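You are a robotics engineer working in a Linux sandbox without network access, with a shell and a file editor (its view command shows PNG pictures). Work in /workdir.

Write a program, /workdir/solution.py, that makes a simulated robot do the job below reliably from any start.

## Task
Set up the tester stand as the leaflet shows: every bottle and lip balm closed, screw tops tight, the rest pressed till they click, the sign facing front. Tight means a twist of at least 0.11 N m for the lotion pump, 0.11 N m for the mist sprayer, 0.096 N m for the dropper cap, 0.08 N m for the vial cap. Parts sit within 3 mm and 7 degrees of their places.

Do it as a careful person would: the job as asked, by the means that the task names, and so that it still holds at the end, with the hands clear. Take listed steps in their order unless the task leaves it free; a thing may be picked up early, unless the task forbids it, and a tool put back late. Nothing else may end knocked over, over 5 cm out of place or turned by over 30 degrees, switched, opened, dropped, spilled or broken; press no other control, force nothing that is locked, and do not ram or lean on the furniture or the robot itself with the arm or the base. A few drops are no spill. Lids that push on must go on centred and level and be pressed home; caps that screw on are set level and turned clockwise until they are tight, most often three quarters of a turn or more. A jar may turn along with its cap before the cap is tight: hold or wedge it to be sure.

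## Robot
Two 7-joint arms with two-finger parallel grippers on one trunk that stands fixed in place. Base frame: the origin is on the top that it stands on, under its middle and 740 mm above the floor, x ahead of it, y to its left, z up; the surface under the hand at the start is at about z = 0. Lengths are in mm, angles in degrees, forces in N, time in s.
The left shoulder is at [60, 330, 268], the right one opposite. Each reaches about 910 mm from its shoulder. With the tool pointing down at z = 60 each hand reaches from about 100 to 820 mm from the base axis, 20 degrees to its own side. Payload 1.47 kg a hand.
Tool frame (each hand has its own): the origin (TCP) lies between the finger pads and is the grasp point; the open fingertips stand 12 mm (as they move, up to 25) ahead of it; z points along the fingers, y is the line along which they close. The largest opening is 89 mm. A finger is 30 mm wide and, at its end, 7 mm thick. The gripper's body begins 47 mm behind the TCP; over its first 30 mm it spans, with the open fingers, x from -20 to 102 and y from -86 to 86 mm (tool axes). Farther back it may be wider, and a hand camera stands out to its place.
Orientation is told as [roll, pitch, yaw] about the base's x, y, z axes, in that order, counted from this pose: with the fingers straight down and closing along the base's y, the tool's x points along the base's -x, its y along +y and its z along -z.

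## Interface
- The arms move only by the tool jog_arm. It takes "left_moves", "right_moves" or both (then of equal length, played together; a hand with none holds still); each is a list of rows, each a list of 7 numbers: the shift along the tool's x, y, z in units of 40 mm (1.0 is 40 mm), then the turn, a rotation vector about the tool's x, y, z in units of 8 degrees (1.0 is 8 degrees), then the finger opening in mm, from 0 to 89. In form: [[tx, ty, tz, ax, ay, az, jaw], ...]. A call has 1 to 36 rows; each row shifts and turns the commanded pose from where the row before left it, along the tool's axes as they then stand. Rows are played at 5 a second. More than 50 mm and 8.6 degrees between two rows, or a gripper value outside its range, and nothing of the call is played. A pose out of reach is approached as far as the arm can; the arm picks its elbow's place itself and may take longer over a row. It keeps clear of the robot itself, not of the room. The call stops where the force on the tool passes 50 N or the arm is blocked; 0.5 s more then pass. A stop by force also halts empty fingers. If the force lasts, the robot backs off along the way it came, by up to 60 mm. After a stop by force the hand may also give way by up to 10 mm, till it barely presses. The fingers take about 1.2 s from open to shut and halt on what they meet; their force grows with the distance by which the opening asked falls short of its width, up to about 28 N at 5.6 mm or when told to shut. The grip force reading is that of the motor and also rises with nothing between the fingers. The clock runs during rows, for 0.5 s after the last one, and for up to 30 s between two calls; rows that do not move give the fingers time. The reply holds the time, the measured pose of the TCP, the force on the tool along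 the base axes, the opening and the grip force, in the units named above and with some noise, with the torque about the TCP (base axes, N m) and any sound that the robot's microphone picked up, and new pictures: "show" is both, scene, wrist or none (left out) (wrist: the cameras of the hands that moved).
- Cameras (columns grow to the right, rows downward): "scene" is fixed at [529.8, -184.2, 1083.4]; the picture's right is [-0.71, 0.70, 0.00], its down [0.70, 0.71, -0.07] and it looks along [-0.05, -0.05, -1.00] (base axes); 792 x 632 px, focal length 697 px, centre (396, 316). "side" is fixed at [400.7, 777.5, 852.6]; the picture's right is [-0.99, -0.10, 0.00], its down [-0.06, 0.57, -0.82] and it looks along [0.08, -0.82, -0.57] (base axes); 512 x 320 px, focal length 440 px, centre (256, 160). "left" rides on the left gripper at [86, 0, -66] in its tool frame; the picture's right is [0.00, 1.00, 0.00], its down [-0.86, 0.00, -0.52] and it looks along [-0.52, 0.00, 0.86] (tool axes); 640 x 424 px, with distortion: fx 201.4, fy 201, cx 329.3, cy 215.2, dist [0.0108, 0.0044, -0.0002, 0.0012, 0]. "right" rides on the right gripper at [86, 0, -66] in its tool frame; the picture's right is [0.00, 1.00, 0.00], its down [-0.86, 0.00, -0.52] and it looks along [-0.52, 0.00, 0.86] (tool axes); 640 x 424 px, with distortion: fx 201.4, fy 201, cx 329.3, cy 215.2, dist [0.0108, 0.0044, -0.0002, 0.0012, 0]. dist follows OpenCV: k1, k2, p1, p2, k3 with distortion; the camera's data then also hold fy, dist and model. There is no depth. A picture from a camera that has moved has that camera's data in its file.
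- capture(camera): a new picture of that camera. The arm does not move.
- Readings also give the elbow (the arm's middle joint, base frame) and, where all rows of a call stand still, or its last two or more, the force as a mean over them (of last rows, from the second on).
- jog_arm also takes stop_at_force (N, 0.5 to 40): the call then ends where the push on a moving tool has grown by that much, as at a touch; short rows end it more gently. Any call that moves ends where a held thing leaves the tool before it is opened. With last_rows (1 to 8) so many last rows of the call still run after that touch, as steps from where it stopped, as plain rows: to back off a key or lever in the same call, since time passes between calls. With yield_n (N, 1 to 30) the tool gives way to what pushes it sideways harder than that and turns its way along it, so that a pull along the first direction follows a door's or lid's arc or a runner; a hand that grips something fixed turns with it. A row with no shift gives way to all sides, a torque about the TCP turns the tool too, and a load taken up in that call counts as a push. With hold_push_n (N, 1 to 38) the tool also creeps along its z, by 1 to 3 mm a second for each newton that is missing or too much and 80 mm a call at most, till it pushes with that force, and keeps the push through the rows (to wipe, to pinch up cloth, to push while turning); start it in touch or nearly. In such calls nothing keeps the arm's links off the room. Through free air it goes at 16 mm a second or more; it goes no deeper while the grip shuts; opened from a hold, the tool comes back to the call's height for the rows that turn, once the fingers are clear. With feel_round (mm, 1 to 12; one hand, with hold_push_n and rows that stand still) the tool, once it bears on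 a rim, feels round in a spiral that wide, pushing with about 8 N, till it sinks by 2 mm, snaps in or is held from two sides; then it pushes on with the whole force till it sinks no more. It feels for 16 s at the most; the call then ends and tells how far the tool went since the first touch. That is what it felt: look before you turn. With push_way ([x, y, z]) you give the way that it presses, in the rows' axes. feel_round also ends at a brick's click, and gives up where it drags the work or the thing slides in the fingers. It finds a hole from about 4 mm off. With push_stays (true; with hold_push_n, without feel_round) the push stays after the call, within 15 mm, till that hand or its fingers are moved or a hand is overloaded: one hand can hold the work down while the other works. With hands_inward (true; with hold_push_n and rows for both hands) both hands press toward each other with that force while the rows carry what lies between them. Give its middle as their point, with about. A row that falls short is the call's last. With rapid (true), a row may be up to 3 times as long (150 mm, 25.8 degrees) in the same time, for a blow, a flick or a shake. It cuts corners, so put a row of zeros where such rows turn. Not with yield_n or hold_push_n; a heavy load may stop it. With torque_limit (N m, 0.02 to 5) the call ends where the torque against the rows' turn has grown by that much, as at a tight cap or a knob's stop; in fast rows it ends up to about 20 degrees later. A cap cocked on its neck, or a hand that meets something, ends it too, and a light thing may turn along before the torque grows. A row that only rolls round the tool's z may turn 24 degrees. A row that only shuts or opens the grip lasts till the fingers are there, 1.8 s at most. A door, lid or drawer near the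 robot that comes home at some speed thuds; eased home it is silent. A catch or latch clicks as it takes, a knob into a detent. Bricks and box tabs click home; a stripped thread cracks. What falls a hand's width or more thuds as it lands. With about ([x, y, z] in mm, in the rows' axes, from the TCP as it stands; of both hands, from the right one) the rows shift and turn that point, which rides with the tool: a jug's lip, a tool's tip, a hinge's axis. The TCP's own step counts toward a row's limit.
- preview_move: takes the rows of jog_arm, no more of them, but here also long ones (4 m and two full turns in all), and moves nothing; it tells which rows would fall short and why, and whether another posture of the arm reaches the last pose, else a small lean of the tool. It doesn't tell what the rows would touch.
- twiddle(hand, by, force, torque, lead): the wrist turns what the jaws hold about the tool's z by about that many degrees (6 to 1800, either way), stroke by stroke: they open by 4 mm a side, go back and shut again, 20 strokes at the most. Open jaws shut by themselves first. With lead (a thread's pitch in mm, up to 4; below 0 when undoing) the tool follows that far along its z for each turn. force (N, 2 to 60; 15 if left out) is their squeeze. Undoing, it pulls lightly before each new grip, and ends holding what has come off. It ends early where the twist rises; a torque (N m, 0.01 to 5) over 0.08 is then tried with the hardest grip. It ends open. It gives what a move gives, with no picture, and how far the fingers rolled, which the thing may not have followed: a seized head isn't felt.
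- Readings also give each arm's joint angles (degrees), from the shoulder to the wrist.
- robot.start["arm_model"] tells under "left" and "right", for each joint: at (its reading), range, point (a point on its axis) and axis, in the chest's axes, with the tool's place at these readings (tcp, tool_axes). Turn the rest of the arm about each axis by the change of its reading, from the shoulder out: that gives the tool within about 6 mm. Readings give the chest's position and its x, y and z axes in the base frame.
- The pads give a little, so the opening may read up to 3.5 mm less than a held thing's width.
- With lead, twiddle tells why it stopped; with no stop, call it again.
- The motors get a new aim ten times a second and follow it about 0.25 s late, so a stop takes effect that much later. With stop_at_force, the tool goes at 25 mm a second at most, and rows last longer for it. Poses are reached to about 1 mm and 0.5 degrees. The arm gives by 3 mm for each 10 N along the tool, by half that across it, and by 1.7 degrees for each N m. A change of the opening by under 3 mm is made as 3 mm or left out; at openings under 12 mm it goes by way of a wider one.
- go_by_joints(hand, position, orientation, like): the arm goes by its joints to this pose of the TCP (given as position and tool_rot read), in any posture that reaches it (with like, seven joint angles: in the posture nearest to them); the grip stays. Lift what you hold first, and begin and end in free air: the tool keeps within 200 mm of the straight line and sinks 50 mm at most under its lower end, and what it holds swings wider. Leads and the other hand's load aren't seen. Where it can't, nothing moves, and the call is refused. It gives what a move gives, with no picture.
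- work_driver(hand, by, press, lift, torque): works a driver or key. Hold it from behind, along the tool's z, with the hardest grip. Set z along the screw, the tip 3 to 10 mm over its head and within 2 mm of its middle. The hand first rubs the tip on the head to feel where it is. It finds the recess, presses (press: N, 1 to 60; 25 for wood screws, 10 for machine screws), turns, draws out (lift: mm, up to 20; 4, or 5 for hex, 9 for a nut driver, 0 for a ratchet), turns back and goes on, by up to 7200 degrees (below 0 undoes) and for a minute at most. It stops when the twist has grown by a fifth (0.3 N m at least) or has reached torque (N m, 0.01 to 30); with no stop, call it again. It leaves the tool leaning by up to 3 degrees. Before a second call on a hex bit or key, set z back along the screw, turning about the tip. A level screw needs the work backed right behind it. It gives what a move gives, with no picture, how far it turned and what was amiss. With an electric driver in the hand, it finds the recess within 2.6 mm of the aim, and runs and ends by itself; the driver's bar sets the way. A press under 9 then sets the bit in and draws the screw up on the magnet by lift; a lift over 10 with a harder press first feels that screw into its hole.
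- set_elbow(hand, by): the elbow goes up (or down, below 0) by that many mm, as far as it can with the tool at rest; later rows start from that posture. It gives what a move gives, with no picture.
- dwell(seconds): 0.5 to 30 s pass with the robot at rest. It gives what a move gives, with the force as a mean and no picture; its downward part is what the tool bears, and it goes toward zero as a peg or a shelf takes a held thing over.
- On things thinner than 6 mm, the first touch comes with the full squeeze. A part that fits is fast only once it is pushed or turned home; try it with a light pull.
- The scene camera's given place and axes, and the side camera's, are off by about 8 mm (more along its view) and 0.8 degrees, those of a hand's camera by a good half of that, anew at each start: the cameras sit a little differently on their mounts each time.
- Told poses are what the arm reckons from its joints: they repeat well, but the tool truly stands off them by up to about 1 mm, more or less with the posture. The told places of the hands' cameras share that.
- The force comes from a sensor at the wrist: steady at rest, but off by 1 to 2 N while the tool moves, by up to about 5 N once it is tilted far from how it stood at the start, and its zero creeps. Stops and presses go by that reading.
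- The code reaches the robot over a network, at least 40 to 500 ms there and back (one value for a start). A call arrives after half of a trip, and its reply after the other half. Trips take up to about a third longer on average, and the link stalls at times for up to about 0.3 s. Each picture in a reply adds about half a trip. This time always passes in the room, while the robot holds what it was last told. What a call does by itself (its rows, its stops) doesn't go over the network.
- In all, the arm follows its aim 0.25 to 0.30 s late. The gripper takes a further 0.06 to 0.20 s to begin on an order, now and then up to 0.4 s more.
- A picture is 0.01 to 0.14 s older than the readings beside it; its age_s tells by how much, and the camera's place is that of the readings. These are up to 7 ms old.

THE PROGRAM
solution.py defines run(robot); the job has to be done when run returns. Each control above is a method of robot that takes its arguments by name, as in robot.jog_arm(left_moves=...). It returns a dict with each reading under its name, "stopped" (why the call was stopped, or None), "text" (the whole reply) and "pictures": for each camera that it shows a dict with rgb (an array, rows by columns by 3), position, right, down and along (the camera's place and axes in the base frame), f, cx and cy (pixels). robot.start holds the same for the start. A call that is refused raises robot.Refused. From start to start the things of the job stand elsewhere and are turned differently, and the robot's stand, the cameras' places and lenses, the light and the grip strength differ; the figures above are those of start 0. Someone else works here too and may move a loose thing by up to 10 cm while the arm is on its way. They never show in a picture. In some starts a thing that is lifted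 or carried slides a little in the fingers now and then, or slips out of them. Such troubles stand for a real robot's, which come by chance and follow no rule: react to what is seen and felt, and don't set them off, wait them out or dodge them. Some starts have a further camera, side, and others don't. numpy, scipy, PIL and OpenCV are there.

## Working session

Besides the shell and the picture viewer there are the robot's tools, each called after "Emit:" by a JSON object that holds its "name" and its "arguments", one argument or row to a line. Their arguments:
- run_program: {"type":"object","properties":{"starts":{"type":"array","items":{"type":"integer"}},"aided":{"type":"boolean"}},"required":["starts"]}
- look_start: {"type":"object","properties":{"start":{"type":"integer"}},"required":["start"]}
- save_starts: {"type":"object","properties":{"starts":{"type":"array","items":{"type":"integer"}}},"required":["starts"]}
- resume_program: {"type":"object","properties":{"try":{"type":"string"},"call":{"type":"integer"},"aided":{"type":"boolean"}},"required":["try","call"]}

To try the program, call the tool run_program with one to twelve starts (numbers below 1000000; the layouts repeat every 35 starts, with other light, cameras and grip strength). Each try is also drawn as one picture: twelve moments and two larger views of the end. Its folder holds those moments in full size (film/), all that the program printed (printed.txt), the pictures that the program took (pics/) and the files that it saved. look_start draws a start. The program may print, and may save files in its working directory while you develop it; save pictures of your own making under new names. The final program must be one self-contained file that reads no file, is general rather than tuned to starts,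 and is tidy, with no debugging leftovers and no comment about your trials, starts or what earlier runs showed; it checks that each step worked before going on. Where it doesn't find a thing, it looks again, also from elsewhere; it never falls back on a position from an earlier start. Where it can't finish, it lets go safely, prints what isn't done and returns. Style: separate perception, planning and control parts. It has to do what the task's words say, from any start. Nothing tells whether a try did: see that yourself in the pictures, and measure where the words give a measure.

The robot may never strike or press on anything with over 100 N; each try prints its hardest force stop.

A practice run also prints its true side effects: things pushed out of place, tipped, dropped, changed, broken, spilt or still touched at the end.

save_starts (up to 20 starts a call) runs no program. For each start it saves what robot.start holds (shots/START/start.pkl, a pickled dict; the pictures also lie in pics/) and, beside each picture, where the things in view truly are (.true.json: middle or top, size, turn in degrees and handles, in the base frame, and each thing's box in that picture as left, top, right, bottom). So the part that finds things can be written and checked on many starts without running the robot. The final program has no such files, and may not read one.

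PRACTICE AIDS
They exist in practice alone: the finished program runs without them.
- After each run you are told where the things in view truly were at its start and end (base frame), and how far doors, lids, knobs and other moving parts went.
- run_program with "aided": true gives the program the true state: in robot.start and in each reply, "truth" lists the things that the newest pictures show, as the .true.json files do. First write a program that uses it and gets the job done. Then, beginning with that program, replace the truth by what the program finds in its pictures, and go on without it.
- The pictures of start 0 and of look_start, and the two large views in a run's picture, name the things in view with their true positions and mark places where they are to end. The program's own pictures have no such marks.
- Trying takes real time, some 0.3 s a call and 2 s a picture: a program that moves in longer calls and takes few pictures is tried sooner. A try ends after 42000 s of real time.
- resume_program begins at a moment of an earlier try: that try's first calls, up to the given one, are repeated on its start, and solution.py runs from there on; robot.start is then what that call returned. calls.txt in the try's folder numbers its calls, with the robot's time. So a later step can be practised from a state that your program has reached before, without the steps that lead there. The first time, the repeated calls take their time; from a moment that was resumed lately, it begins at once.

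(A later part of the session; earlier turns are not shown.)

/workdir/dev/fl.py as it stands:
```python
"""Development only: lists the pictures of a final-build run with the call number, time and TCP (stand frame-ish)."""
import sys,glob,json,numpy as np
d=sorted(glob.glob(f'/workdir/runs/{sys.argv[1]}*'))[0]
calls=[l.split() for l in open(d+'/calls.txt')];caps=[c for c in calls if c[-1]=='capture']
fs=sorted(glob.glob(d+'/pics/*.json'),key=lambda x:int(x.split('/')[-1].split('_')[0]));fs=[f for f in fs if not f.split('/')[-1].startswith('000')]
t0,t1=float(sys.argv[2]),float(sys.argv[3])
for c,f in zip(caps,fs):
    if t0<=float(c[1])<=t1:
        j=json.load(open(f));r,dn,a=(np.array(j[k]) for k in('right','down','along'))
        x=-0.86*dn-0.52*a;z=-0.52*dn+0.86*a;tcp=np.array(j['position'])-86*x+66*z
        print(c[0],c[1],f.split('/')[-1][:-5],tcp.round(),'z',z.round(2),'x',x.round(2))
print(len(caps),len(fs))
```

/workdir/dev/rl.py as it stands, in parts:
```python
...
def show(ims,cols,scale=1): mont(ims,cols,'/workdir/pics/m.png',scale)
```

```bash
cd /workdir/dev; sed -n 421,750p src/e_planning.py
```

```text
    lean, foot, cost = grip_table(kind)
    for pose, lowest in stations:
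        fits = np.full(len(lean), np.inf)
        for slant in set(ways_to_face(kind, pose)[1]):
            tilt = wrap(lean - slant)
            spare = pad_bottom(tool_at(kind, pose, lean, foot, 0.0, slant), kind.width) - lowest
            able = (tilt >= TILT_RANGE[0]) & (tilt <= TILT_RANGE[1]) & (spare >= 0)
            fits = np.where(able, np.minimum(fits, 0.02 * np.abs(tilt) + 0.5 * np.clip(2 - spare, 0, 2)), fits)
        lean, foot, cost = (a[np.isfinite(fits)] for a in (lean, foot, cost + fits))
    chosen = []
    for value in np.unique(lean):
        left = np.flatnonzero(lean == value)
        for _ in range(variety):
            if len(left):
                chosen.append(left[cost[left].argmin()])
                left = left[np.linalg.norm(foot[left] - foot[chosen[-1]], axis=1) > 5]
    return [(lean[i], foot[i], cost[i]) for i in sorted(chosen, key=lambda i: cost[i])]


def hand_options(room, kind, pose, lean, foot):
    """(cost, tool pose, opening) for each free way to have this grip on a part at pose, the best first."""
    key = kind, pose.tobytes(), lean, foot.tobytes()
    if key in room.options:
        return room.options[key]
    heading, slant = ways_to_face(kind, pose)
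    tilt = wrap(lean - slant)
    able = (tilt >= TILT_RANGE[0]) & (tilt <= TILT_RANGE[1])
    level, options = tool_at(kind, pose, lean, foot, heading[able], slant[able]), []
    openings = [round(kind.width + 2 * gap) for gap, _ in GAPS]
    for cant in CANTS if is_lying(pose) else CANTS[:1]:
        poses = pose @ upright(np.zeros(3), cant) @ np.linalg.inv(pose) @ level
        cost = np.array([room.hand_cost(poses, opening) + extra for opening, (_, extra) in zip(openings, GAPS)])
        free = np.flatnonzero(np.isfinite(cost).any(0))
        cost[:, free] += room.closing_cost(poses[free], kind.width)
        if cant:
            lowest = [np.minimum(pad_bottom(poses, opening), pad_bottom(poses, kind.width)) for opening in openings]
            cost += np.where(np.array(lowest) > floor_at(room.world, kind, pose), 0.2 * abs(cant), np.inf)
        options += [(cost[g, i], poses[i], openings[g]) for i, g in enumerate(cost.argmin(0)) if cost[g, i] < np.inf]
        if not cant and len(options) == len(level) and all(option[0] < 3 for option in options):
            break
    return room.options.setdefault(key, sorted(options, key=lambda option: option[0]))


def best_stroke(arm, room, options, start, limit=np.inf, **more):
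    """The cheapest stroke to one of the options, if it costs less than limit."""
    best = None
    for cost, pose, opening in options:
        if cost >= limit - 0.3:
            break
        stroke = stroke_to(arm, room, pose, opening, start, **more)
        if stroke and stroke.cost + cost < limit:
            best = replace(stroke, cost=stroke.cost + cost)
            limit = best.cost
    return best


def floor_at(world, kind, pose):
    """How low the fingers may come beside a loose part."""
    return world.ground(carry(pose, UP * kind.middle)) + 1.2


def faces_alike(kind, pose, target):
    return not kind.length or pose[:3, 0] @ target[:3, 0] > 0


def plan_transfer(arm, room, kind, start, source, target, lowest, variety=3):
    """The best way to take a part from source to target, where the fingers may come down to the height lowest."""
    best, stations = None, [(source, floor_at(room.world, kind, source)), (target, lowest)]
    for lean, foot, cost in usable_grips(kind, stations, variety):
        limit = (best.cost - 1.0 if best else np.inf) - cost
        if limit < 2:
            break
        picks = hand_options(room, kind, source, lean, foot)
        places = hand_options(room, kind, target, lean, foot) if picks and picks[0][0] < limit else []
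        load = carry(holding(lean, foot), kind.skin(8))
        pick = places and best_stroke(arm, room, picks, start, limit - places[0][0], load=load)
        if pick:
            hold = np.linalg.inv(pick.low) @ source
            facing = [option for option in places if faces_alike(kind, option[1] @ hold, target)]
            place = best_stroke(arm, room, facing, pick.joints, limit - pick.cost, load=load)
            if place:
                best = Transfer(hold, kind.width, pick, place, cost + pick.cost + place.cost)
    return best


@dataclass(frozen=True)
class StandIn:
    """What a loose part is taken for when it is only moved: itself, itself with another band, or an upright block."""

    kind: Kind
    shape: Kind
    cost: float = 0.0
    askew: float = 0.0                           # the angle from the part's axis to the sides of the block
    VARIETY = 6

    def pose(self, pose):
        if self.shape.length == self.kind.length:
            return pose
        foot = carry(pose, UP * self.kind.height / 2) - UP * self.shape.height / 2
        return upright(foot, azimuth(pose[:3, 2]) + self.askew)

    def tightness(self, room, pose):
        """The cost of the easiest grip on it; infinite if there is no room for the hand at all."""
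        shape, pose, least = self.shape, self.pose(pose), np.inf
        for lean, foot, cost in usable_grips(shape, [(pose, floor_at(room.world, shape, pose))], self.VARIETY):
            if cost < least - 1:
                least = min([least, *(cost + option[0] for option in hand_options(room, shape, pose, lean, foot))])
        return least

    def plan(self, arm, room, start, source, target):
        """The best way to move it from source to target. Only with its own band can it be stood up."""
        if self.cost and not is_lying(target):
            return None
        ends = self.pose(source), self.pose(target)
        floor = floor_at(room.world, self.shape, ends[1])
        transfer = plan_transfer(arm, room, self.shape, start, *ends, floor, self.VARIETY)
        return transfer and replace(transfer, hold=np.linalg.inv(transfer.pick.low) @ source)


@lru_cache(maxsize=None)
def stand_ins(kind):
    """The stand-ins for a lying part, the best first."""
    found, stoutest = [StandIn(kind, kind)], 2 * max(radius for _, radius in kind.profile)
    for (z0, r0), (z1, r1) in zip(kind.profile, kind.profile[1:]):
        cuts = np.linspace(z0, z1, int((z1 - z0) / 24) + 2).tolist()
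        found += [StandIn(kind, replace(kind, band=band), 3.0 if r0 > 4 else 7.0) for band in zip(cuts, cuts[1:])
                  if z1 - z0 > 7 and abs(r1 - r0) < 0.7 and abs(np.mean(band) - kind.middle) > 9]
    for askew in range(15, 180, 15) if kind.short else [90] * (kind.height < 70):
        length, width = 2 * np.abs((kind.skin(2.0)[:, [2, 1]] - [kind.height / 2, 0]) @ turn(2, askew)[:2, :2]).max(0)
        shape = replace(kind, profile=((0, width / 2), (stoutest, width / 2)), length=length,
                        band=(0.25 * stoutest, 0.75 * stoutest))
        found.append(StandIn(kind, shape, 3.0 + 0.15 * abs((askew + 45) % 90 - 45), askew))
    return sorted(found, key=lambda stand_in: stand_in.cost)


def plan_placing(arm, room, kind, start, hold, target, lowest):
    """The best way down to a target with a part that is already held."""
    lean = np.degrees(np.arctan2(hold[0, 2], -hold[2, 2]))
    options = [(cost, pose, opening) for cost, pose, opening in hand_options(room, kind, target, lean, hold[:3, 3])
               if pad_bottom(pose, kind.width) > lowest and faces_alike(kind, pose @ hold, target)]
    return best_stroke(arm, room, options, start, load=carry(hold, kind.skin(8)))


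def resting_place(world, name):
    """Where a part comes to rest when it is set in place, before it is screwed or pressed home."""
    return shifted(world.home(name), UP * KINDS[name].travel)


def entry_depth(kind):
    """How far a part goes down from where its foot is level with the top of what takes it, till it rests."""
    if kind.on:
        return KINDS[kind.on].home[2] + KINDS[kind.on].height - kind.home[2] - kind.travel
    return (HIGH_TOP if kind.home[1] > STAND_STEP else LOW_TOP) - kind.home[2]


def engagement(kind):
    """The last part of that way, on which a close fit is needed."""
    return min(entry_depth(kind) - next((z for z, radius in kind.profile if radius > 4.7), 0), 12.0)


def plan_setting(arm, room, name, start, source):
    target = resting_place(room.world, name)
    return plan_transfer(arm, room, KINDS[name], start, source, target, target[2, 3] + KINDS[name].reach)


def tool_for(low, hold, target, keep_heading):
    """The tool pose nearest to low that brings a held part to target."""
    if keep_heading:
        return target @ np.linalg.inv(hold)
    axis = (low @ hold)[:3, 2]
    swing = unit(np.cross(axis, target[:3, 2])) * np.radians(angle_between(axis, target[:3, 2]))
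    axes = Rotation.from_rotvec(swing).as_matrix() @ low[:3, :3]
    return make_pose(axes, target[:3, 3] - axes @ hold[:3, 3])


# ======================================================================================================================
# PLANNING: screwing, pressing, and moving parts to where they can be taken
# ======================================================================================================================


def pointing_down(fingertips, opening):
    """Tool poses, one for each 10 degrees of heading clockwise, that put the fingertips at a point."""
    return make_pose(tool_axes(np.arange(0.0, -360, -10), 0.0), fingertips + UP * fingertip(opening))


def plan_turning(arm, room, kind, pose, start):
    """A stroke down to a screw top, and the angle by which the hand is free to turn it in one go."""
    opening = round(kind.width + 9)
    poses = pointing_down(carry(pose, UP * max(kind.band[0] + 3, kind.band[1] - 18)), kind.width)
    cost = room.hand_cost(shifted(poses, -UP * min(kind.travel, 2.0)), opening)
    for arc in (180, 120, 90, 60, 40):
        worst = np.max([np.roll(cost, -k) for k in range(arc // 10 + 1)], 0)
        options = [(worst[i], poses[i], opening) for i in np.argsort(worst) if worst[i] < (9 if arc > 60 else 30)]
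        stroke = best_stroke(arm, room, options, start, turn_by=arc)
        if stroke:
            return stroke, arc
    raise Trouble(f"there is no room to turn the {kind.name}")


def stroke_to_any(arm, room, poses, cost, opening, start, purpose):
    """The cheapest stroke to one of the poses."""
    options = [(cost[i], poses[i], opening) for i in np.argsort(cost) if np.isfinite(cost[i])]
    stroke = best_stroke(arm, room, options, start)
    if not stroke:
        raise Trouble(f"there is no room to {purpose}")
    return stroke


def plan_pressing(arm, room, kind, pose, start):
    """A stroke that ends with the shut fingertips on a part's top."""
    poses = pointing_down(carry(pose, UP * kind.height), 0)
    cost = room.hand_cost(shifted(poses, -UP * kind.travel), 0)
    return stroke_to_any(arm, room, poses, cost, 0, start, f"press the {kind.name}")


def plan_straightening(arm, room, start):
    """A stroke that puts the fingers round the top of the leaning sign, evenly on both sides of its slot."""
    home, opening = room.world.home("sign"), round(2 * sign_lean(room.world) + 15)
    across, heading = (a.ravel() for a in np.meshgrid(steps(-60, 60, 15), azimuth(home[:3, 0]) + np.array([0, 180])))
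    poses = make_pose(tool_axes(heading, 0.0), carry(home, np.outer(across, [1, 0, 0]) + UP * KINDS["sign"].height))
    cost = room.hand_cost(poses, opening) + 0.02 * np.abs(across)
    return stroke_to_any(arm, room, poses, cost, opening, start, "straighten the sign")


def room_to_roll(world, name):
    """How far a part that lies on the mat can roll, to the side where that is less, before it drops off the edge."""
    pose, middle, distances = world.parts[name], world.middle(name), steps(0, 100, 2.0)
    way = unit(np.cross(UP, pose[:3, 2])) * distances[:, None]
    off = np.minimum(world.ground(middle + way), world.ground(middle - way)) < world.ground(middle) - 1
    return distances[off].min(initial=np.inf) if is_lying(pose) else np.inf


def free_spots(world, name, near):
    """Points on the mat with room around them, the roomiest and nearest first."""
    spots = carry(world.stand, sheet(*(MAT + np.array([42, -42, 42, -42])), MAT_TOP, 15))
    stand = sheet(-STAND_HALF_LENGTH, STAND_HALF_LENGTH, -STAND_HALF_DEPTH, STAND_HALF_DEPTH, 0, 12)
    posts = [ring(radius, 0, 6) + [x, y, 0] for x, y, radius, *_ in POSTS]
    things = np.vstack([carry(world.stand, np.vstack([stand, *posts])),
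                        *[carry(pose, KINDS[other].skin(12)) for other, pose in world.others(name)]])
    room = np.linalg.norm(spots[:, None, :2] - things[:, :2], axis=2).min(1)
    merit = np.minimum(room, 70) - 0.04 * np.linalg.norm(spots - near, axis=1)
    chosen = []
    for i in np.argsort(-merit):
        if room[i] > 30 and all(np.linalg.norm(spots[i] - other) > 60 for other in chosen):
            chosen.append(spots[i])
    return chosen, things


def ways_to_leave(world, name, spot, things):
    """How a part can be left at a spot: pairs of the pose in which it is let go and that in which it then rests.

    It is left upright if it can stand, or lying clear of other things. A cap that stands upside down is too small to be
    turned onto its side in one grip; it is let go at a slant from which it sinks there.
    """
    kind, radius = KINDS[name], max(r for _, r in KINDS[name].profile)
    ways = [(upright(spot),) * 2] if kind.profile[0][1] > 8 else []
    slant = 25.0 * (kind.height < 20 and name in world.parts and world.parts[name][2, 2] < -0.95)
    for axis in direction(azimuth(world.stand[:3, 0]) + np.arange(0.0, 360, 45)):
        pose = along(spot + UP * radius - axis * kind.middle, axis)
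        skin, slanted = carry(pose, kind.skin(12)), along(pose[:3, 3], direction(azimuth(axis), -slant))
        if nearest(skin[:, :2], things[:, :2]) > 15 and world.ground(skin).min() > spot[2] - 1:
            ways.append((shifted(slanted, UP * kind.height * np.sin(np.radians(slant))), pose))
    return ways


def best_leaving(world, name, near, plan, cost_onward, limit=np.inf):
    """The best plan(pose) that leaves a part at a free spot on the mat, and that pose; None if none is within limit.

    cost_onward(pose) gives the cost of going on from there; it is counted in the plan's cost.
    """
    best = None
    spots, things = free_spots(world, name, near)
    for spot in spots[:7]:
        for pose, resting in ways_to_leave(world, name, spot, things):
            found = plan(pose)
            cost = found.cost + cost_onward(resting) if found and found.cost < limit - 4 else np.inf
            if cost < limit:
                best, limit = (replace(found, cost=cost), pose), cost
        if best and limit < 22:
            break
    return best


PUSH_GAP = 4.0                                   # between the fingertips and a part, before they push it


def pushing_poses(world, kind, pose, way):
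    """Tool poses with the shut fingertips behind a loose part, to push it that way, and how skewed each push is."""
    heading, tilt, aside = (a.ravel() for a in np.meshgrid(np.arange(0.0, 360, 30), steps(-35, 35, 7), steps(-6, 6, 3)))
    axes, side = tool_axes(azimuth(way) + heading, tilt), np.cross(UP, way)
    skin, middle = carry(pose, kind.skin(2.0)), carry(pose, UP * kind.middle)
    fingers = hand_points(0)[0] @ axes.swapaxes(1, 2)
    height = floor_at(world, kind, pose) + 0.5 - fingers[..., 2].min(1)
    lead = np.where(fingers[..., 2] + height[:, None] < skin[:, 2].max() + 2, fingers @ way, -np.inf)
    foremost = (lead > lead.max(1, keepdims=True) - 1)[..., None]
    contact = (fingers * foremost).sum(1) / foremost.sum(1)
    places = (np.outer((skin @ way).min() - PUSH_GAP - lead.max(1), way) + np.outer(height, UP)
              + np.outer(middle @ side + aside - contact @ side, side))
    too_high = beyond(contact[:, 2] + height - middle[2], -np.inf, 0) / (skin[:, 2].max() - middle[2])
    return make_pose(axes, places)[too_high < 0.7], (4 * too_high + 0.3 * np.abs(aside))[too_high < 0.7]


def plan_nudge(arm, room, name, start):
    """The best push that slides a loose part out of a tight place, a lying one along its axis; None if none helps.

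    Returns the stroke down behind the part, and the shift of the push.
    """
    world, kind, pose, best = room.world, KINDS[name], room.world.parts[name], None
    tightness = partial(StandIn(kind, kind).tightness, room)
    failures = sum(np.linalg.norm(tried[:3, 3] - world.middle(name)) < 35 for tried in arm.in_vain)
    now, limit = tightness(pose) + 8 * failures, np.inf
    for way in direction(azimuth(pose[:3, 2]) + np.arange(0.0, 360, 180 if is_lying(pose) else 45)) if now > 12 else []:
        poses, skew = pushing_poses(world, kind, pose, way)
        tight = room.hand_cost(poses, 0)
        for length in np.arange(4.0, 45, 4):
            end, free = shifted(pose, way * (length - PUSH_GAP)), np.flatnonzero(np.isfinite(tight))
            skin = carry(end, kind.skin(3.0, 3.0))
            if not len(free) or not room.lets_slide(skin) or np.ptp(world.ground(np.vstack([skin, pose[:3, 3]]))):
                break
            tight[free] = np.maximum(tight[free], room.hand_cost(shifted(poses[free], way * length), 0))
            after = tightness(end) if length in (20, 24, 32, 44) and np.isfinite(tight).any() else np.inf
            if after < now - 6:
                options = [(skew[i] + tight[i], poses[i], 0) for i in np.argsort(skew + tight)]
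                stroke = best_stroke(arm, room, options, start, min(limit - after, 25))
                if stroke and can_reach(arm, room, stroke.joints, shifted(stroke.low, way * length)):
                    best, limit = (stroke, way * length), stroke.cost + after
    return best
```

```bash
cd /workdir/dev; python fl.py 041_start65 1600 1800
```

```text
941 1608.2 1006_right [ 346. -219.   65.] z [-0.37 -0.36 -0.86] x [-0.61 -0.61  0.52]
943 1610.4 1008_right [ 352. -213.   55.] z [-0.48 -0.48 -0.74] x [-0.52 -0.52  0.68]
945 1611.6 1010_right [ 352. -213.   55.] z [-0.48 -0.48 -0.74] x [-0.52 -0.52  0.68]
952 1627.4 1017_right [ 346. -218.   64.] z [-0.37 -0.37 -0.86] x [-0.61 -0.61  0.52]
954 1629.6 1019_right [ 352. -212.   55.] z [-0.48 -0.48 -0.74] x [-0.52 -0.52  0.68]
956 1631.1 1021_right [ 345. -219.   65.] z [-0.37 -0.36 -0.86] x [-0.61 -0.61  0.52]
962 1644.1 1027_right [ 346. -220.   64.] z [-0.37 -0.37 -0.86] x [-0.61 -0.61  0.52]
964 1645.5 1029_right [ 353. -213.   55.] z [-0.48 -0.49 -0.73] x [-0.52 -0.52  0.69]
966 1647.1 1031_right [ 347. -198.   44.] z [-0.41 -0.71 -0.58] x [-0.29 -0.5   0.82]
972 1661.1 1037_right [ 346. -220.   64.] z [-0.37 -0.36 -0.86] x [-0.61 -0.61  0.52]
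974 1663.3 1039_right [ 352. -212.   55.] z [-0.49 -0.48 -0.74] x [-0.52 -0.52  0.68]
976 1664.5 1041_right [ 352. -212.   55.] z [-0.49 -0.48 -0.74] x [-0.52 -0.52  0.68]
983 1679.9 1048_right [ 347. -218.   65.] z [-0.37 -0.37 -0.86] x [-0.61 -0.61  0.52]
985 1682.1 1050_right [ 352. -212.   56.] z [-0.49 -0.48 -0.74] x [-0.52 -0.52  0.68]
987 1683.6 1052_right [ 346. -219.   65.] z [-0.37 -0.37 -0.86] x [-0.6  -0.61  0.52]
992 1696.7 1058_right [ 267. -218.   83.] z [-0.26 -0.45 -0.86] x [-0.43 -0.75  0.52]
994 1698.5 1060_right [ 299. -200.   85.] z [-0.59 -0.58 -0.57] x [-0.4  -0.41  0.82]
996 1700.3 1062_right [ 276. -202.   99.] z [-0.34 -0.6  -0.73] x [-0.37 -0.63  0.69]
1007 1721.5 1073_right [ 248. -252.  132.] z [-0. -0. -1.] x [-0.65 -0.77  0.  ]
1009 1725.1 1075_right [ 248. -251.   65.] z [-0.   -0.   -1.01] x [-0.65 -0.77  0.  ]
1014 1731.1 1080_right [ 248. -252.  132.] z [-0. -0. -1.] x [-0.65 -0.77  0.  ]
1023 1741.2 1091_right [ 525. -279.  149.] z [ 0. -0. -1.] x [0.77 0.65 0.  ]
1025 1743.9 1093_right [ 496. -303.  172.] z [-0.01  0.   -1.  ] x [ 0.77  0.64 -0.  ]
1027 1747.1 1095_right [ 525. -280.  130.] z [ 0.    0.01 -1.  ] x [0.77 0.65 0.  ]
1033 1757.8 1101_right [ 524. -280.  149.] z [ 0.    0.01 -1.  ] x [0.77 0.65 0.  ]
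1037 1762.6 1105_right [ 524. -279.  132.] z [-0.01  0.   -1.  ] x [ 0.34  0.94 -0.  ]
1047 1779.5 1116_right [343.  33.  71.] z [-0.06  0.06 -1.  ] x [ 0.71 -0.71 -0.09]
1049 1782.1 1118_right [343.  27.  71.] z [-0.06 -0.06 -1.  ] x [ 0.71  0.71 -0.09]
1051 1784.8 1120_right [347.  28.  71.] z [ 0.06 -0.06 -1.  ] x [-0.71  0.71 -0.08]
1054 1790.0 1123_right [336.  37.  77.] z [ 0.07 -0.06 -1.  ] x [-0.75  0.66 -0.09]
1056 1791.7 1125_right [336.  37.  56.] z [ 0.07 -0.06 -1.  ] x [-0.74  0.67 -0.09]
1061 1797.5 1130_right [335.  37.  77.] z [ 0.08 -0.07 -1.  ] x [-0.74  0.68 -0.1 ]
268 268
```

```bash
cd /workdir/dev; python fl.py 041_start65 1480 1606; python - <<'EOF'
from rl import *
d='/workdir/runs/041_start65/pics/'
ims=[cv2.imread(d+f'{n}_right.png')[:,:,::-1] for n in (1006,1008,1031,1060)]
show(ims,2)
EOF
```

```text
863 1487.4 926_right [ 483. -237.  185.] z [ 0.01 -0.01 -1.  ] x [ 0.64  0.77 -0.  ]
867 1492.5 930_right [222. -52.  71.] z [-0.08  0.04 -1.  ] x [ 0.87 -0.5  -0.09]
869 1495.1 932_right [223. -56.  71.] z [-0.04 -0.07 -1.  ] x [ 0.5   0.87 -0.08]
871 1497.8 934_right [227. -55.  70.] z [ 0.07 -0.04 -1.  ] x [-0.87  0.5  -0.08]
874 1503.6 937_right [226. -54.  78.] z [ 0.  0. -1.] x [-0.94  0.35 -0.  ]
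876 1505.3 939_right [226. -54.  56.] z [-0.   -0.   -1.01] x [-0.95  0.34  0.  ]
881 1511.4 944_right [226. -53.  77.] z [-0. -0. -1.] x [-0.94  0.35  0.  ]
884 1516.0 947_right [ 609. -364.  204.] z [ 0.    0.   -1.01] x [0.34 0.94 0.  ]
886 1519.4 950_right [ 603. -384.  170.] z [-0.01 -0.   -1.  ] x [ 0.34  0.94 -0.  ]
888 1522.0 952_right [ 609. -366.  128.] z [-0.01 -0.   -1.01] x [ 0.34  0.94 -0.  ]
894 1533.1 958_right [ 610. -364.  204.] z [ 0.  0. -1.] x [0.34 0.94 0.  ]
898 1539.5 962_right [ 610. -366.  132.] z [-0. -0. -1.] x [ 0.64  0.77 -0.  ]
910 1558.8 974_right [ 345. -220.   65.] z [-0.37 -0.37 -0.86] x [-0.61 -0.61  0.52]
912 1560.4 976_right [ 352. -213.   55.] z [-0.48 -0.49 -0.73] x [-0.52 -0.52  0.69]
914 1561.5 978_right [ 352. -213.   55.] z [-0.48 -0.49 -0.74] x [-0.52 -0.52  0.69]
921 1576.1 985_right [ 346. -218.   64.] z [-0.37 -0.36 -0.86] x [-0.61 -0.61  0.51]
923 1578.3 987_right [ 352. -212.   55.] z [-0.49 -0.49 -0.73] x [-0.52 -0.52  0.69]
925 1579.8 989_right [ 346. -219.   64.] z [-0.36 -0.37 -0.86] x [-0.61 -0.61  0.52]
931 1593.3 995_right [ 345. -219.   64.] z [-0.37 -0.37 -0.86] x [-0.61 -0.61  0.52]
933 1594.7 997_right [ 352. -212.   55.] z [-0.48 -0.48 -0.74] x [-0.52 -0.52  0.69]
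935 1596.1 999_right [ 346. -197.   44.] z [-0.42 -0.71 -0.58] x [-0.29 -0.5   0.82]
268 268
```

View /workdir/pics/m.png

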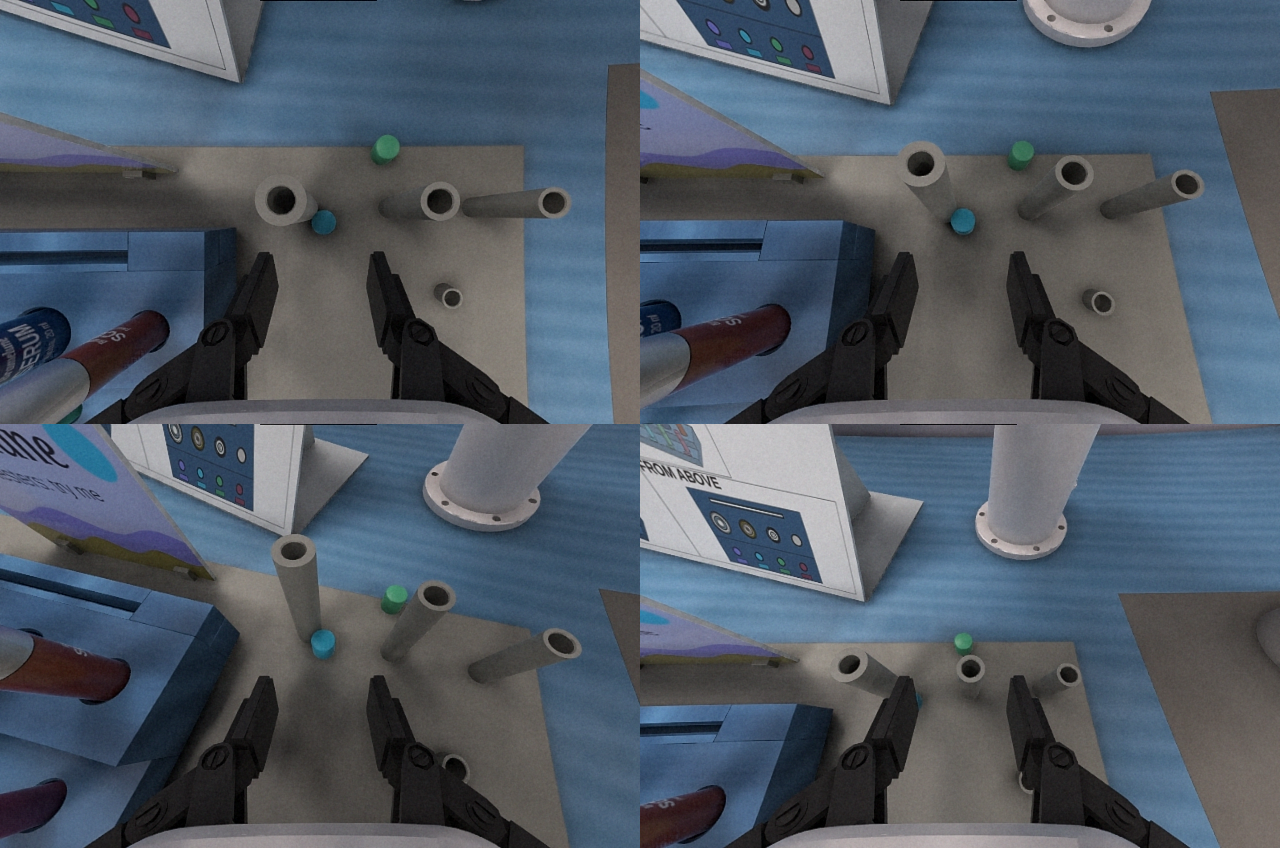

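```bash
cd /workdir/dev; ls /workdir/runs | grep -E "start(30|65)$"; ls worlds | head; cat dryjob.py; cat thard.py; cat mont.py
```

```text
020_start30
034_start30
041_start65
0.pkl
1.pkl
10.pkl
11.pkl
12.pkl
13.pkl
2.pkl
3.pkl
4.pkl
5.pkl
"""Development only: python dryjob.py seed layouts... plans whole jobs on made-up headings."""
from harness import *
from i_job import *
from dry import Fake
import collections
NAMES={'header sign':'sign','wide clear cover':'wide cover','slim clear cover':'slim cover'}
def layout(i,seed):
    rng=np.random.default_rng(1000*seed+i);T=json.load(open(f'/workdir/shots/{i}/pics/000_scene.true.json'))['things']
    for c in('left','right','side'):
        f=f'/workdir/shots/{i}/pics/000_{c}.true.json'
        if os.path.exists(f): T+=[t for t in json.load(open(f))['things'] if all(np.linalg.norm(np.array(t['centre'])-u['centre'])>8 for u in T)]
    st=upright([480.4,-296.9,0] if i in(1,14,25,31) else [515.5,-332,0],135);w=World(st,st@upright([30,231,0],-2.5));tubes=[f'{c} tube' for c in COLOURS];rng.shuffle(tubes)
    w.parts['sign']=st@upright([0,119.5,8]);inv=np.linalg.inv(st)
    def clear(n,pose,gap):
        sk=carry(pose,KINDS[n].skin(5));loc=carry(inv,sk)
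        if (outside(loc,(-130,130,-75,75))<gap).any() or any((np.hypot(loc[:,0]-x,loc[:,1]-y)<r+gap).any() for x,y,r,*_ in POSTS): return False
        return all(nearest(sk[:,:2],carry(p,KINDS[m].skin(5))[:,:2])>gap for m,p in w.parts.items())
    later=[]
    for t in T:
        n=NAMES.get(t['name'],t['name']);n=tubes.pop() if n=='lip balm tube' and tubes else n
        if n not in KINDS or n=='sign': continue
        k=KINDS[n];c=np.array(t['centre'],float)
        if t['tilt']<10: w.parts[n]=upright([c[0],c[1],c[2]-k.height/2])
        elif t['tilt']>170: w.parts[n]=along(c+UP*k.height/2,-UP)
        else: later.append((n,c,t['tilt']))
    for n,c,tilt in later:
        for j in range(60):
            a=direction(rng.uniform(0,360),90-tilt);pose=along(c-a*KINDS[n].height/2,a)
            if clear(n,pose,8-j/6): break
        w.parts[n]=pose
    for n in KINDS:
        while n not in w.parts:
            k=KINDS[n];u=np.array([rng.uniform(164,400) if k.on else rng.uniform(-340,100),rng.uniform(-160,175 if k.on else 100),0]);p=carry(st,u);p[2]=w.ground(p)
            a=direction(rng.uniform(0,360));pose=upright(p) if k.stands and n not in('vial cap','slim cover') else along(p+UP*k.width/2-a*k.middle,a)
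            if abs(outside(u,MAT))>12 and clear(n,pose,10): w.parts[n]=pose
    return w
class DrySkills(Skills):
    def tip_in(s,hand,low): hand.glide(low)
    def sight(s,*a): pass
    def measure_seated(s,*a): return True
    def measure_hold(s,*a): pass
    def in_hand(s,*a): pass
    def check_grip(s,*a): pass
    def check_way_up(s,*a): pass
    def measure_stand(s,*a): pass
    def insert(s,hand,stroke,low): hand.move(low)
    def lay_down(s,hand,stroke,pose):
        n=hand.held.name;Skills.lay_down(s,hand,stroke,pose);s.world.parts[n]=pose
    def screw(s,hand,name):
        st,arc=plan_turning(hand.arm,s.rig.room(hand,handled=name),KINDS[name],s.world.parts[name],hand.joints);s.come_over(hand,name,st);hand.rise();s.mark_closed(name);print('ARC',name,arc,round(st.cost,1))
    def press(s,hand,name):
        st=plan_pressing(hand.arm,s.rig.room(hand,[name]),KINDS[name],s.world.parts[name],hand.joints);s.come_over(hand,name,st);hand.rise();s.mark_closed(name)
FELT=next(i+1 for i,l in enumerate(open('/workdir/dev/src/h_skills.py')) if 'KINDS[felt].width' in l)
def dryjob(w,only=None):
    robot=Fake({'left':np.array([51.1,-4.4,4.1,99.1,.4,85.3,-124.9]),'right':np.array([-72.5,-22.3,44.2,121.2,15.8,75.7,145.5])})
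    Hand.grips=lambda s,k:(s.robot.w.__setitem__(s.side,k),s.reading.__setitem__(s.side+'_grip_width',k),s.held or not any(k==KINDS[c].width for c in COVERS) or sys._getframe(1).f_lineno!=FELT)[2]
    job=Job(robot);job.rig.world=w;job.skills=DrySkills(job.rig,job.scout);job.rig.view=lambda c:None;job.scout.find=lambda *a:None;job.TRIES=2
    job.rig.park(job.rig.left)
    if not only:
        for n in list(w.parts):
            if room_to_roll(w,n)<job.ROLL: job.secure(n)
    for n in KINDS:
        if only and n not in only and n not in w.closed:
            if list(KINDS).index(n)<max(map(list(KINDS).index,only)): w.parts[n]=w.home(n);w.seated.add(n);w.closed.add(n)
            continue
        job.do_step(n)
    return job
if __name__=='__main__':
    import io,contextlib
    for i in sys.argv[2:]:
        w=layout(int(i),int(sys.argv[1]));t=time.process_time();buf=io.StringIO();p0=dict(w.parts)
        with contextlib.redirect_stdout(buf): job=dryjob(w)
        L=buf.getvalue().split('\n');open(f'/tmp/dry{i}.txt','w').write(buf.getvalue())
        plans=collections.Counter(re.match(r'PLAN (\D+) ',l).group(1) for l in L if l.startswith('PLAN'))
        dear=[re.match(r'PLAN (\D+ [\d.]+)',l).group(1) for l in L if l.startswith('PLAN') and float(re.match(r'PLAN \D+ ([\d.]+)',l).group(1))>20]
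        print(i,f'{time.process_time()-t:.0f}s','undone',[n for n in KINDS if n not in w.closed],'staged',[n for n,c in plans.items() if c>1],'dear',dear,dict(collections.Counter(l[:70 if l[0]!="!" else 3] for l in L if l.startswith(('Trouble','!!!','A view','Putting')))),[l for l in L if l.startswith('ARC') and ' 180 ' not in l],flush=True)
from dryjob import *
import io,contextlib
ALL=(('h23_cap','green cap'),('h26_cap','green cap'),('h26_slim','slim cover'),('hard0_b','dropper cap'),('hard10_b','dropper cap'),('hard0_loti','lotion pump'),('hard0_drop','dropper cap'),('hard3_roll','roller insert'),('hard5_drop','dropper cap'))
for f,name in [a for a in ALL if not sys.argv[1:] or a[0] in sys.argv[1:]]:
    w=World(**{k:v for k,v in pickle.load(open(f'worlds/{f}.pkl','rb')).items() if k!='felt'});t=time.process_time();buf=io.StringIO();w.missing=set()
    with contextlib.redirect_stdout(buf): job=dryjob(w,[name])
    print(f,f'{time.process_time()-t:.0f}s',name in w.closed,[l[:100] for l in buf.getvalue().split('\n') if l.startswith(('Trouble','!!!','PLAN','NUDGE'))],flush=True)
import sys,cv2,numpy as np
def mont(ims,cols,out,scale=1):
    h=max(i.shape[0] for i in ims);w=max(i.shape[1] for i in ims)
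    ims=[cv2.copyMakeBorder(i,0,h-i.shape[0],0,w-i.shape[1],0) for i in ims]
    while len(ims)%cols: ims.append(ims[0]*0)
    m=np.vstack([np.hstack(ims[i:i+cols]) for i in range(0,len(ims),cols)])
    if scale!=1: m=cv2.resize(m,None,fx=scale,fy=scale,interpolation=cv2.INTER_CUBIC if scale>1 else cv2.INTER_AREA)
    cv2.imwrite(out,m)
if __name__=='__main__':
    ims=[]
    for f in sys.argv[3:]:
        i=cv2.imread(f);cv2.putText(i,f.split('/')[-1][:-4],(4,14),0,.5,(0,0,255),1);ims.append(i)
    mont(ims,int(sys.argv[1]),'/workdir/pics/m.png',float(sys.argv[2]))
```

```bash
cd /workdir/dev; cat src/b_robot.py; cat src/f_control.py; cat dry.py
```

```text
from a_geometry import *
# ======================================================================================================================
# MODELS: the robot
# ======================================================================================================================

PAD_HALF_WIDTH, PAD_LENGTH, PAD_CORNER = 16.0, 42.0, 3.0
WIDEST = 89.0
SHOULDER = np.array([60.0, 330.0, 268.0])
TRUNK = ((95.0, 200.0), (50.0, 2000.0))           # radius and top of its foot and of its pole
CAMERA_PLACE = np.array([86.0, 0.0, -66.0])
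CAMERA_TILT = 31.0                               # tool tilt at which the hand's camera looks straight down


def fingertip(opening):
    """How far the fingertips stand ahead of the TCP."""
    return np.sqrt(55.0 ** 2 - (opening / 2 - 9) ** 2) - 30


@lru_cache(maxsize=None)
def hand_points(opening):
    """Points on the fingers, and on the rest of the hand, in the tool frame."""
    tip, inner = fingertip(opening), opening / 2
    root, knuckle_y, knuckle_z = tip - PAD_LENGTH, 53 + 0.42 * opening, tip - 68 - 0.15 * opening
    edge, flat = PAD_HALF_WIDTH, PAD_HALF_WIDTH - PAD_CORNER
    finger = np.vstack([box(-edge, edge, inner, inner + 7, root, tip - PAD_CORNER, 7),
                        sheet(-flat, flat, inner, inner + 7, tip, 4),
                        box(-8, 8, inner + 7, inner + 13, root, tip - 8, 7)])
    link = np.vstack([block((-14, 14, inner + 1, inner + 14, root), (-14, 14, 30, knuckle_y - 9, knuckle_z + 9), 10),
                      block((-8, 8, 45, knuckle_y, knuckle_z), (-8, 8, 45, 53, knuckle_z - 25), 10)])
    body = np.vstack([block((-22, 22, -50, 50, -47), (-38, 38, -53, 53, -135), 14),
                      *[sheet(x, x, -50, 50, -46, 4) for x in (-22.5, 22.5)],
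                      box(-58, -30, -18, 18, -128, -79, 12),
                      block((93, 97, -21, 21, -61), (75, 117, -21, 21, -92), 10),
                      box(75, 80, -21, 21, -80, -72, 10),
                      block((80, 90, -10, 10, -90), (36, 46, -10, 10, -120), 14),
                      lathe([(-200, 46), (-135, 46)], 20)])
    return np.vstack([finger, finger * [1, -1, 1]]), np.vstack([link, link * [1, -1, 1], body])


class Arm:
    """Kinematics of one arm. Joint angles may come in batches."""

    LOW = np.array([-175.0, -116, -175, -3, -175, -95, -175])
    HIGH = np.array([175.0, 118, 175, 181, 175, 178, 175])
    UPPER, FORE, HAND = np.array([[52.5, 0, 293], [-77.5, 0, 342.5], [-76, 0, 247]])
    FLIP = np.diag([-1.0, -1.0, 1.0])
    ELBOW_BALL, WRIST_BALL, HAND_BALL = 6, 16, 20                  # where these begin in the string of balls

    def __init__(self, side):
        self.side = side
        self.sign = 1 if side == "right" else -1
        self.shoulder = SHOULDER * [1, -self.sign, 1]
        self.refused = []                        # postures that the robot would not go to
        self.in_vain = []                        # tool poses at which a grip has failed

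    def chain(self, joints):
        """Axes of the seven links, then the places of elbow, wrist and TCP."""
        links = []
        for i in range(7):
            step = turn(1, joints[..., i]) if i % 2 else turn(2, self.sign * joints[..., i])
            links.append(links[-1] @ step if links else step)
        elbow = self.shoulder + links[2] @ self.UPPER
        wrist = elbow + links[3] @ self.FORE
        return links, elbow, wrist, wrist + links[5] @ self.HAND

    def tool(self, joints):
        links, _, _, tcp = self.chain(joints)
        return make_pose(links[6] @ self.FLIP, tcp)

    def balls(self, joints):
        """Centres of a string of balls, each about 46 mm in radius, that fill the arm from shoulder to fingers."""
        links, elbow, wrist, tcp = self.chain(joints)
        return np.concatenate([carry(make_pose(axes, origin), centres) for axes, origin, centres in (
            (links[1], self.shoulder, [(0, 0, 0), (0, 80, 0), (0, 80, 70), (0, 75, 135), (0, 0, 150), (0, 0, 225)]),
            (links[3], elbow, [(0, 25, 0), (0, -30, 0), (0, -85, 0), (-40, -80, 48), (-77, -70, 95), (-77, 0, 95),
                               (-77, 0, 155), (-77, 0, 210)]),
            (links[4], wrist, [(0, -45, -95), (0, -45, -45), (0, -40, 0), (0, 25, 0)]),
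            (links[6] @ self.FLIP, tcp, [(0, 0, -250), (0, 0, -190), (0, 0, -130), (75, 0, -80), (0, 0, -70),
                                         (0, 0, -20)]))], -2)

    def slack(self, joints):
        """Degrees left to the nearest joint limit."""
        return np.minimum(joints - self.LOW, self.HIGH - joints).min(-1)

    def postures(self, pose):
        """Joint angles that reach a pose, sampled over the arm's free motion."""
        last = np.repeat(np.arange(-172.0, 173.0, 4.0), 2)
        link6 = pose[:3, :3] @ self.FLIP @ turn(2, -self.sign * last)
        reach = pose[:3, 3] - link6 @ self.HAND - self.shoulder
        upper, fore = np.linalg.norm(self.UPPER), np.linalg.norm(self.FORE)
        with np.errstate(invalid="ignore"):
            bend = np.degrees(np.arccos((np.sum(reach ** 2, 1) - upper ** 2 - fore ** 2) / (2 * upper * fore)))
            fourth = bend + angle_between(self.UPPER, self.FORE)
            in4 = turn(1, -fourth) @ self.UPPER + self.FORE
            in6 = np.einsum("nij,ni->nj", link6, reach)
            spread = np.degrees(np.arccos(in4[:, 2] / np.hypot(in6[:, 0], in6[:, 2])))
        sixth = np.degrees(np.arctan2(-in6[:, 0], in6[:, 2])) + spread * np.resize([1, -1], len(last))
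        fifth = azimuth(in4) - azimuth(np.einsum("nij,nj->ni", turn(1, sixth), in6))
        link3 = link6 @ turn(1, -sixth) @ turn(2, -fifth) @ turn(1, -fourth)
        first, second = azimuth(link3[:, :, 2]), angle_between(link3[:, :, 2], UP)
        third = azimuth(link3[:, 2] * [-1, 1, 1])
        joints = np.vstack([np.c_[self.sign * (first + flip), second * side, self.sign * (third + flip), fourth,
                                  self.sign * fifth, sixth, last] for flip, side in ((0, 1), (180, -1))])
        joints = wrap(joints[np.isfinite(joints).all(1)])
        return joints[self.slack(joints) > 0]

    def follow(self, joints, poses):
        """Joint angles along a run of poses, moving the joints as little as possible, as jogging does.

        Returns them for a batch of starting postures (postures x poses x 7), and which of these kept to the way.
        """
        track, kept = [], np.ones(len(joints), bool)
        for pose in poses:
            for _ in range(3):
                links, elbow, wrist, tcp = self.chain(joints)
                axes = np.stack([m[..., 1] if i % 2 else self.sign * m[..., 2] for i, m in enumerate(links)], 1)
                pivots = np.stack(np.broadcast_arrays(*[self.shoulder] * 3, elbow, wrist, wrist, tcp), 1)
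                jacobian = np.concatenate([np.cross(axes, tcp[:, None] - pivots) / 300, axes], 2).swapaxes(1, 2)
                swing = np.cross(links[6] @ self.FLIP, pose[:3, :3], axis=-2).sum(-1) / 2
                error = np.c_[(pose[:3, 3] - tcp) / 300, swing]
                pull = np.linalg.solve(jacobian @ jacobian.swapaxes(1, 2) + 1e-5 * np.eye(6), error[..., None])
                step = np.degrees(jacobian.swapaxes(1, 2) @ pull)[..., 0]
                joints = joints + step
                kept &= np.abs(step).max(1) < 20
            kept &= np.linalg.norm(error, axis=1) < 0.003
            track.append(joints)
        return np.stack(track, 1), kept
from e_planning import *
# ======================================================================================================================
# CONTROL: one hand
# ======================================================================================================================


class Hand:
    """Commands for one arm and its gripper, their latest readings, and what the fingers hold."""

    ROW_SHIFT, ROW_TURN, MOST_ROWS = 40.0, 8.0, 36
    GIVE = np.array([0.25, 0.25, 0.62])          # mm by which the arm gives for each newton
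    SPLAY = 0.35                                 # mm that a pushing tool strays outward for each mm that it gives

    def __init__(self, robot, side):
        self.robot, self.side, self.arm = robot, side, Arm(side)
        self.reading = {**robot.start, "stopped": None}
        self.jaw = min(self.width, WIDEST)
        self.lens = np.zeros(len(LENS_SPREAD))
        self.held, self.hold = None, None        # a part's kind, and its pose in the tool frame
        self.taken = None                        # that pose when the fingers closed on it
        self.span = 0.0                          # its width between the fingers
        self.downward = None                     # the way down in the tool frame when that pose was last measured
        self.strain = np.zeros(3)                # how far the commanded pose has been pushed past the true one
        self.rise_to = None                      # the height of free air, while the hand is down among things
        self.clicks = 0

    def read(self, name):
        return np.array(self.reading[f"{self.side}_{name}"], float)

    @property
    def pose(self):
        axes = Rotation.from_euler("xyz", self.read("tool_rot"), degrees=True).as_matrix() @ tool_axes(180.0, 0.0)
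        return make_pose(axes, self.read("position"))

    @property
    def height(self):
        return self.read("position")[2]

    @property
    def joints(self):
        return self.read("joint angles")

    @property
    def force(self):
        return self.read("contact_force")

    @property
    def width(self):
        return float(self.read("grip_width"))

    @property
    def opening(self):
        return round(self.width)

    @property
    def stopped(self):
        return self.reading["stopped"]

    @property
    def load(self):
        return carry(self.hold, self.held.skin(8)) if self.held else NO_LOAD

    def grips(self, span):
        return -min(3.6, 0.6 * span) < self.width - span < 1.1 and "left the tool" not in (self.stopped or "")

    def play(self, poses, jaw=None, rest=0, **options):
        """Jogs through the poses, one row each, and then rests for some rows."""
        self.jaw = self.jaw if jaw is None else float(np.clip(jaw, 0, WIDEST))
        rows, last = [], self.pose
        for pose in poses:
            step = np.linalg.inv(last) @ pose
            swing = Rotation.from_matrix(step[:3, :3]).as_rotvec(degrees=True)
            rows.append([*(step[:3, 3] / self.ROW_SHIFT).tolist(), *(swing / self.ROW_TURN).tolist(), self.jaw])
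            last = pose
        rows += [[0.0] * 6 + [self.jaw]] * rest
        self.reading = self.robot.jog_arm(**{f"{self.side}_moves": rows}, **options)
        heard = self.reading["text"].partition("heard:")[2].partition("\n")[0]
        self.clicks += "snap" in heard or "click" in heard
        if self.stopped:
            self.strain = np.zeros(3)

    def move(self, pose, jaw=None, pace=30.0, rest=0, **options):
        """Goes straight to a pose, at most pace mm a row."""
        distance, angle = apart(self.pose, pose)
        count = min(int(max(distance / pace, angle / self.ROW_TURN)) + 1, self.MOST_ROWS - rest)
        self.play(between(self.pose, pose, count), jaw, rest, **options)

    def glide(self, pose, **options):
        """Goes straight to a pose through what should be free air; if that is far, so that a touch would stop it."""
        if apart(self.pose, pose)[0] > 12:
            options["stop_at_force"] = 10.0
        self.move(pose, **options)
        if self.stopped or apart(self.pose, pose)[0] > 4:
            raise Trouble(f"the {self.side} hand did not get where it was sent ({self.stopped or 'it fell short'})")

    def feel_down(self, pose, pace=0.7, force=3.0):
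        """Creeps straight down to a pose till it touches something. Returns by how much it stayed above the pose."""
        drop = self.height - pose[2, 3]
        count = int(np.clip(drop / pace, 1, self.MOST_ROWS))
        self.play(shifted(pose, UP * np.linspace(drop, 0, count + 1)[1:, None]), stop_at_force=force)
        return self.height - pose[2, 3]

    def feel_round(self, radius):
        """Slides what it holds about on the rim that it bears on, till that sinks in or is held from two sides.

        Returns how far it sank.
        """
        before = self.height
        self.play([], rest=3, hold_push_n=7.0, feel_round=radius, push_way=(-UP @ self.pose[:3, :3]).tolist())
        return before - self.height

    def roll(self, by, lead=0.0, pace=8.0, **options):
        """Turns the tool about its own axis, following a thread with that lead. Returns how far it turned."""
        start, angles = self.pose, steps(0, by, max(pace, abs(by) / self.MOST_ROWS + 0.01))[1:]
        self.play(start @ upright(UP * lead * angles[:, None] / 360, angles), **options)
        return by / 2 + wrap(azimuth(start[:3, :3].T @ self.pose[:3, 0]) - by / 2)

    def bear_down(self, force, tare):
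        """Corrects the push, so that it is straight down and of that force; tare is the force read with no push."""
        shift = (self.force - tare - UP * force) * self.GIVE
        shift += self.SPLAY * shift[2] * unit((self.pose[:3, 3] - self.arm.shoulder) * [1, 1, 0])
        self.strain = self.strain + shift
        self.move(shifted(self.pose, shift), pace=3.0, rest=3)

    def ease_off(self):
        if self.strain.any():
            strain, self.strain = self.strain, np.zeros(3)
            self.move(shifted(self.pose, -strain), pace=10.0, rest=1)

    def set_jaw(self, opening):
        if abs(opening - self.jaw) >= 3:
            self.play([], opening, rest=1)

    def rise(self):
        """Goes straight up into free air."""
        self.ease_off()
        if self.rise_to is not None and self.rise_to > self.height + 2:
            self.move(shifted(self.pose, UP * (self.rise_to - self.height)))
        self.rise_to = None

    def swing(self, joints, span=50.0):
        """Swings the joints evenly to a posture; in shorter legs, if the robot refuses one. Tells if it got there."""
        for posture in legs(self.joints, joints, span):
            pose = self.arm.tool(posture)
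            angles = roll_pitch_yaw(pose[:3, :3] @ tool_axes(180.0, 0.0).T)
            try:
                self.reading = self.robot.go_by_joints(hand=self.side, position=pose[:3, 3].tolist(),
                                                       orientation=angles.tolist(), like=posture.tolist())
            except self.robot.Refused:
                if span > 20:
                    return self.swing(joints, span / 1.8)
                self.arm.refused.append(posture)
                return False
            if self.stopped:
                raise Trouble(f"the {self.side} arm was stopped on its way ({self.stopped})")
        return True


# ======================================================================================================================
# CONTROL: both arms in free air
# ======================================================================================================================


class Rig:
    """The two hands and the world that they move in. One hand works while the other is parked."""

    PARKING = {"left": ((560, -380, 250), (600, -300, 300)), "right": ((-40, 130, 300), (-120, 100, 320))}

    def __init__(self, robot):
        self.robot, self.world = robot, None
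        self.hands = self.left, self.right = Hand(robot, "left"), Hand(robot, "right")
        self.parked = set()

    def other(self, hand):
        return self.left if hand is self.right else self.right

    def room(self, hand, without=(), extra=(), **more):
        other = self.other(hand)
        return Room(self.world, [*self.world.others(*without), *extra], other.arm.balls(other.joints), **more)

    def as_view(self, camera, picture):
        """A picture that was taken just now, with the parts of the robot that hide things in it."""
        screens = Screens()
        for hand in self.hands:
            screens += arm_screens(hand.arm, hand.joints, with_hand=hand.side != camera)
            if hand.held:
                screens += part_screens(hand.held, hand.pose @ hand.hold, -1.0)
        for hand in self.hands:
            if hand.side == camera:
                return View(picture, hand.lens, screens + hand_screens(hand.pose, hand.width), hand.pose, hand.width)
        return View(picture, np.zeros(len(LENS_SPREAD)), screens)

    def view(self, camera):
        return self.as_view(camera, self.robot.capture(camera=camera)["pictures"][camera])

    def travel(self, hand, joints, room=None):
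        """Swings an arm to a posture, around all that is in the way."""
        hand.rise()
        self.parked.discard(hand.side)
        room = room or self.room(hand)
        for least in (0, 45, 45, 0):
            rise = way_up(hand.arm, room, hand.joints, hand.opening, hand.load, least)
            if rise:
                hand.move(shifted(hand.pose, UP * rise))
            way = route(hand.arm, room, hand.joints, joints, hand.opening, hand.load)
            if way and all(map(hand.swing, way)):
                return
        raise Trouble(f"the {hand.side} arm finds no free way")

    def approach(self, hand, stroke):
        """Brings a hand to the top of a stroke."""
        if not hand.held:
            hand.rise()
            hand.set_jaw(stroke.opening)
        self.travel(hand, stroke.joints)
        hand.rise_to = stroke.high[2, 3]

    def park(self, hand):
        if hand.side not in self.parked:
            hand.rise()
            room = self.room(hand)
            joints = plan_rest(hand.arm, room, hand.joints, carry(self.world.stand, self.PARKING[hand.side]))
            if joints is None:
                raise Trouble(f"there is no room to park the {hand.side} arm")
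            self.travel(hand, joints, room)
            self.parked.add(hand.side)
"""Development only: python dry.py RUN runs solution.py on a kinematic stand-in from the end of that run."""
import sys,os,runpy,re;sys.path.insert(0,'/workdir/dev')
from harness import *
from b_robot import *
class Fake:
    class Refused(Exception):pass
    def __init__(s,q):
        s.q=q;s.w={'left':45.,'right':45.};s.arm={h:Arm(h) for h in q};s.start=s.rd()
    def rd(s):
        r={'t':0,'stopped':None,'text':'','pictures':{}}
        for h in s.q:
            T=s.arm[h].tool(s.q[h]);r.update({h+'_position':T[:3,3],h+'_tool_rot':roll_pitch_yaw(T[:3,:3]@tool_axes(180.,0.).T),h+'_joint angles':s.q[h],h+'_grip_width':s.w[h],h+'_grip_force':0,h+'_contact_force':[0,0,0],h+'_moment':[0,0,0]})
        return r
    def go_by_joints(s,hand,position,orientation,like): s.q[hand]=np.array(like);return s.rd()
    def dwell(s,**k):return s.rd()
    def twiddle(s,**k):return s.rd()
    def capture(s,camera):return{'pictures':{camera:{}}}
    def jog_arm(s,**k):
        for h in s.q:
            if h+'_moves' not in k:continue
            T=s.arm[h].tool(s.q[h]);P=[];assert 1<=len(k[h+'_moves'])<=36
            for r in k[h+'_moves']:
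                r=np.array(r);assert np.linalg.norm(r[:3])*40<=50 and np.linalg.norm(r[3:6])*8<=(24 if np.abs(r[:5]).max()<1e-6 else 8.6),r
                T=T@make_pose(Rotation.from_rotvec(r[3:6]*8,degrees=True).as_matrix(),r[:3]*40);P.append(T);s.w[h]=r[6] or 20
            tr,ok=s.arm[h].follow(s.q[h][None],P);s.q[h]=tr[0,-1]
            if not ok[0] or s.arm[h].slack(tr).min()<0:print('!!! jog leaves the reach',s.q[h])
        return s.rd()
if __name__=='__main__':
    r=load(sys.argv[1]);r=[p for p in r if p['n']<=(int(sys.argv[2]) if len(sys.argv)>2 else 1e9)][-1]['reading'];os.chdir('/tmp')
    try: runpy.run_path('/workdir/solution.py')['run'](Fake({h:np.array(r[h+'_joint angles']) for h in('left','right')}))
    finally:
        sys.stdout=sys.__stdout__;print(''.join(l[:200].rstrip()+'\n' for l in open('out.txt') if not l.startswith('#')))
```

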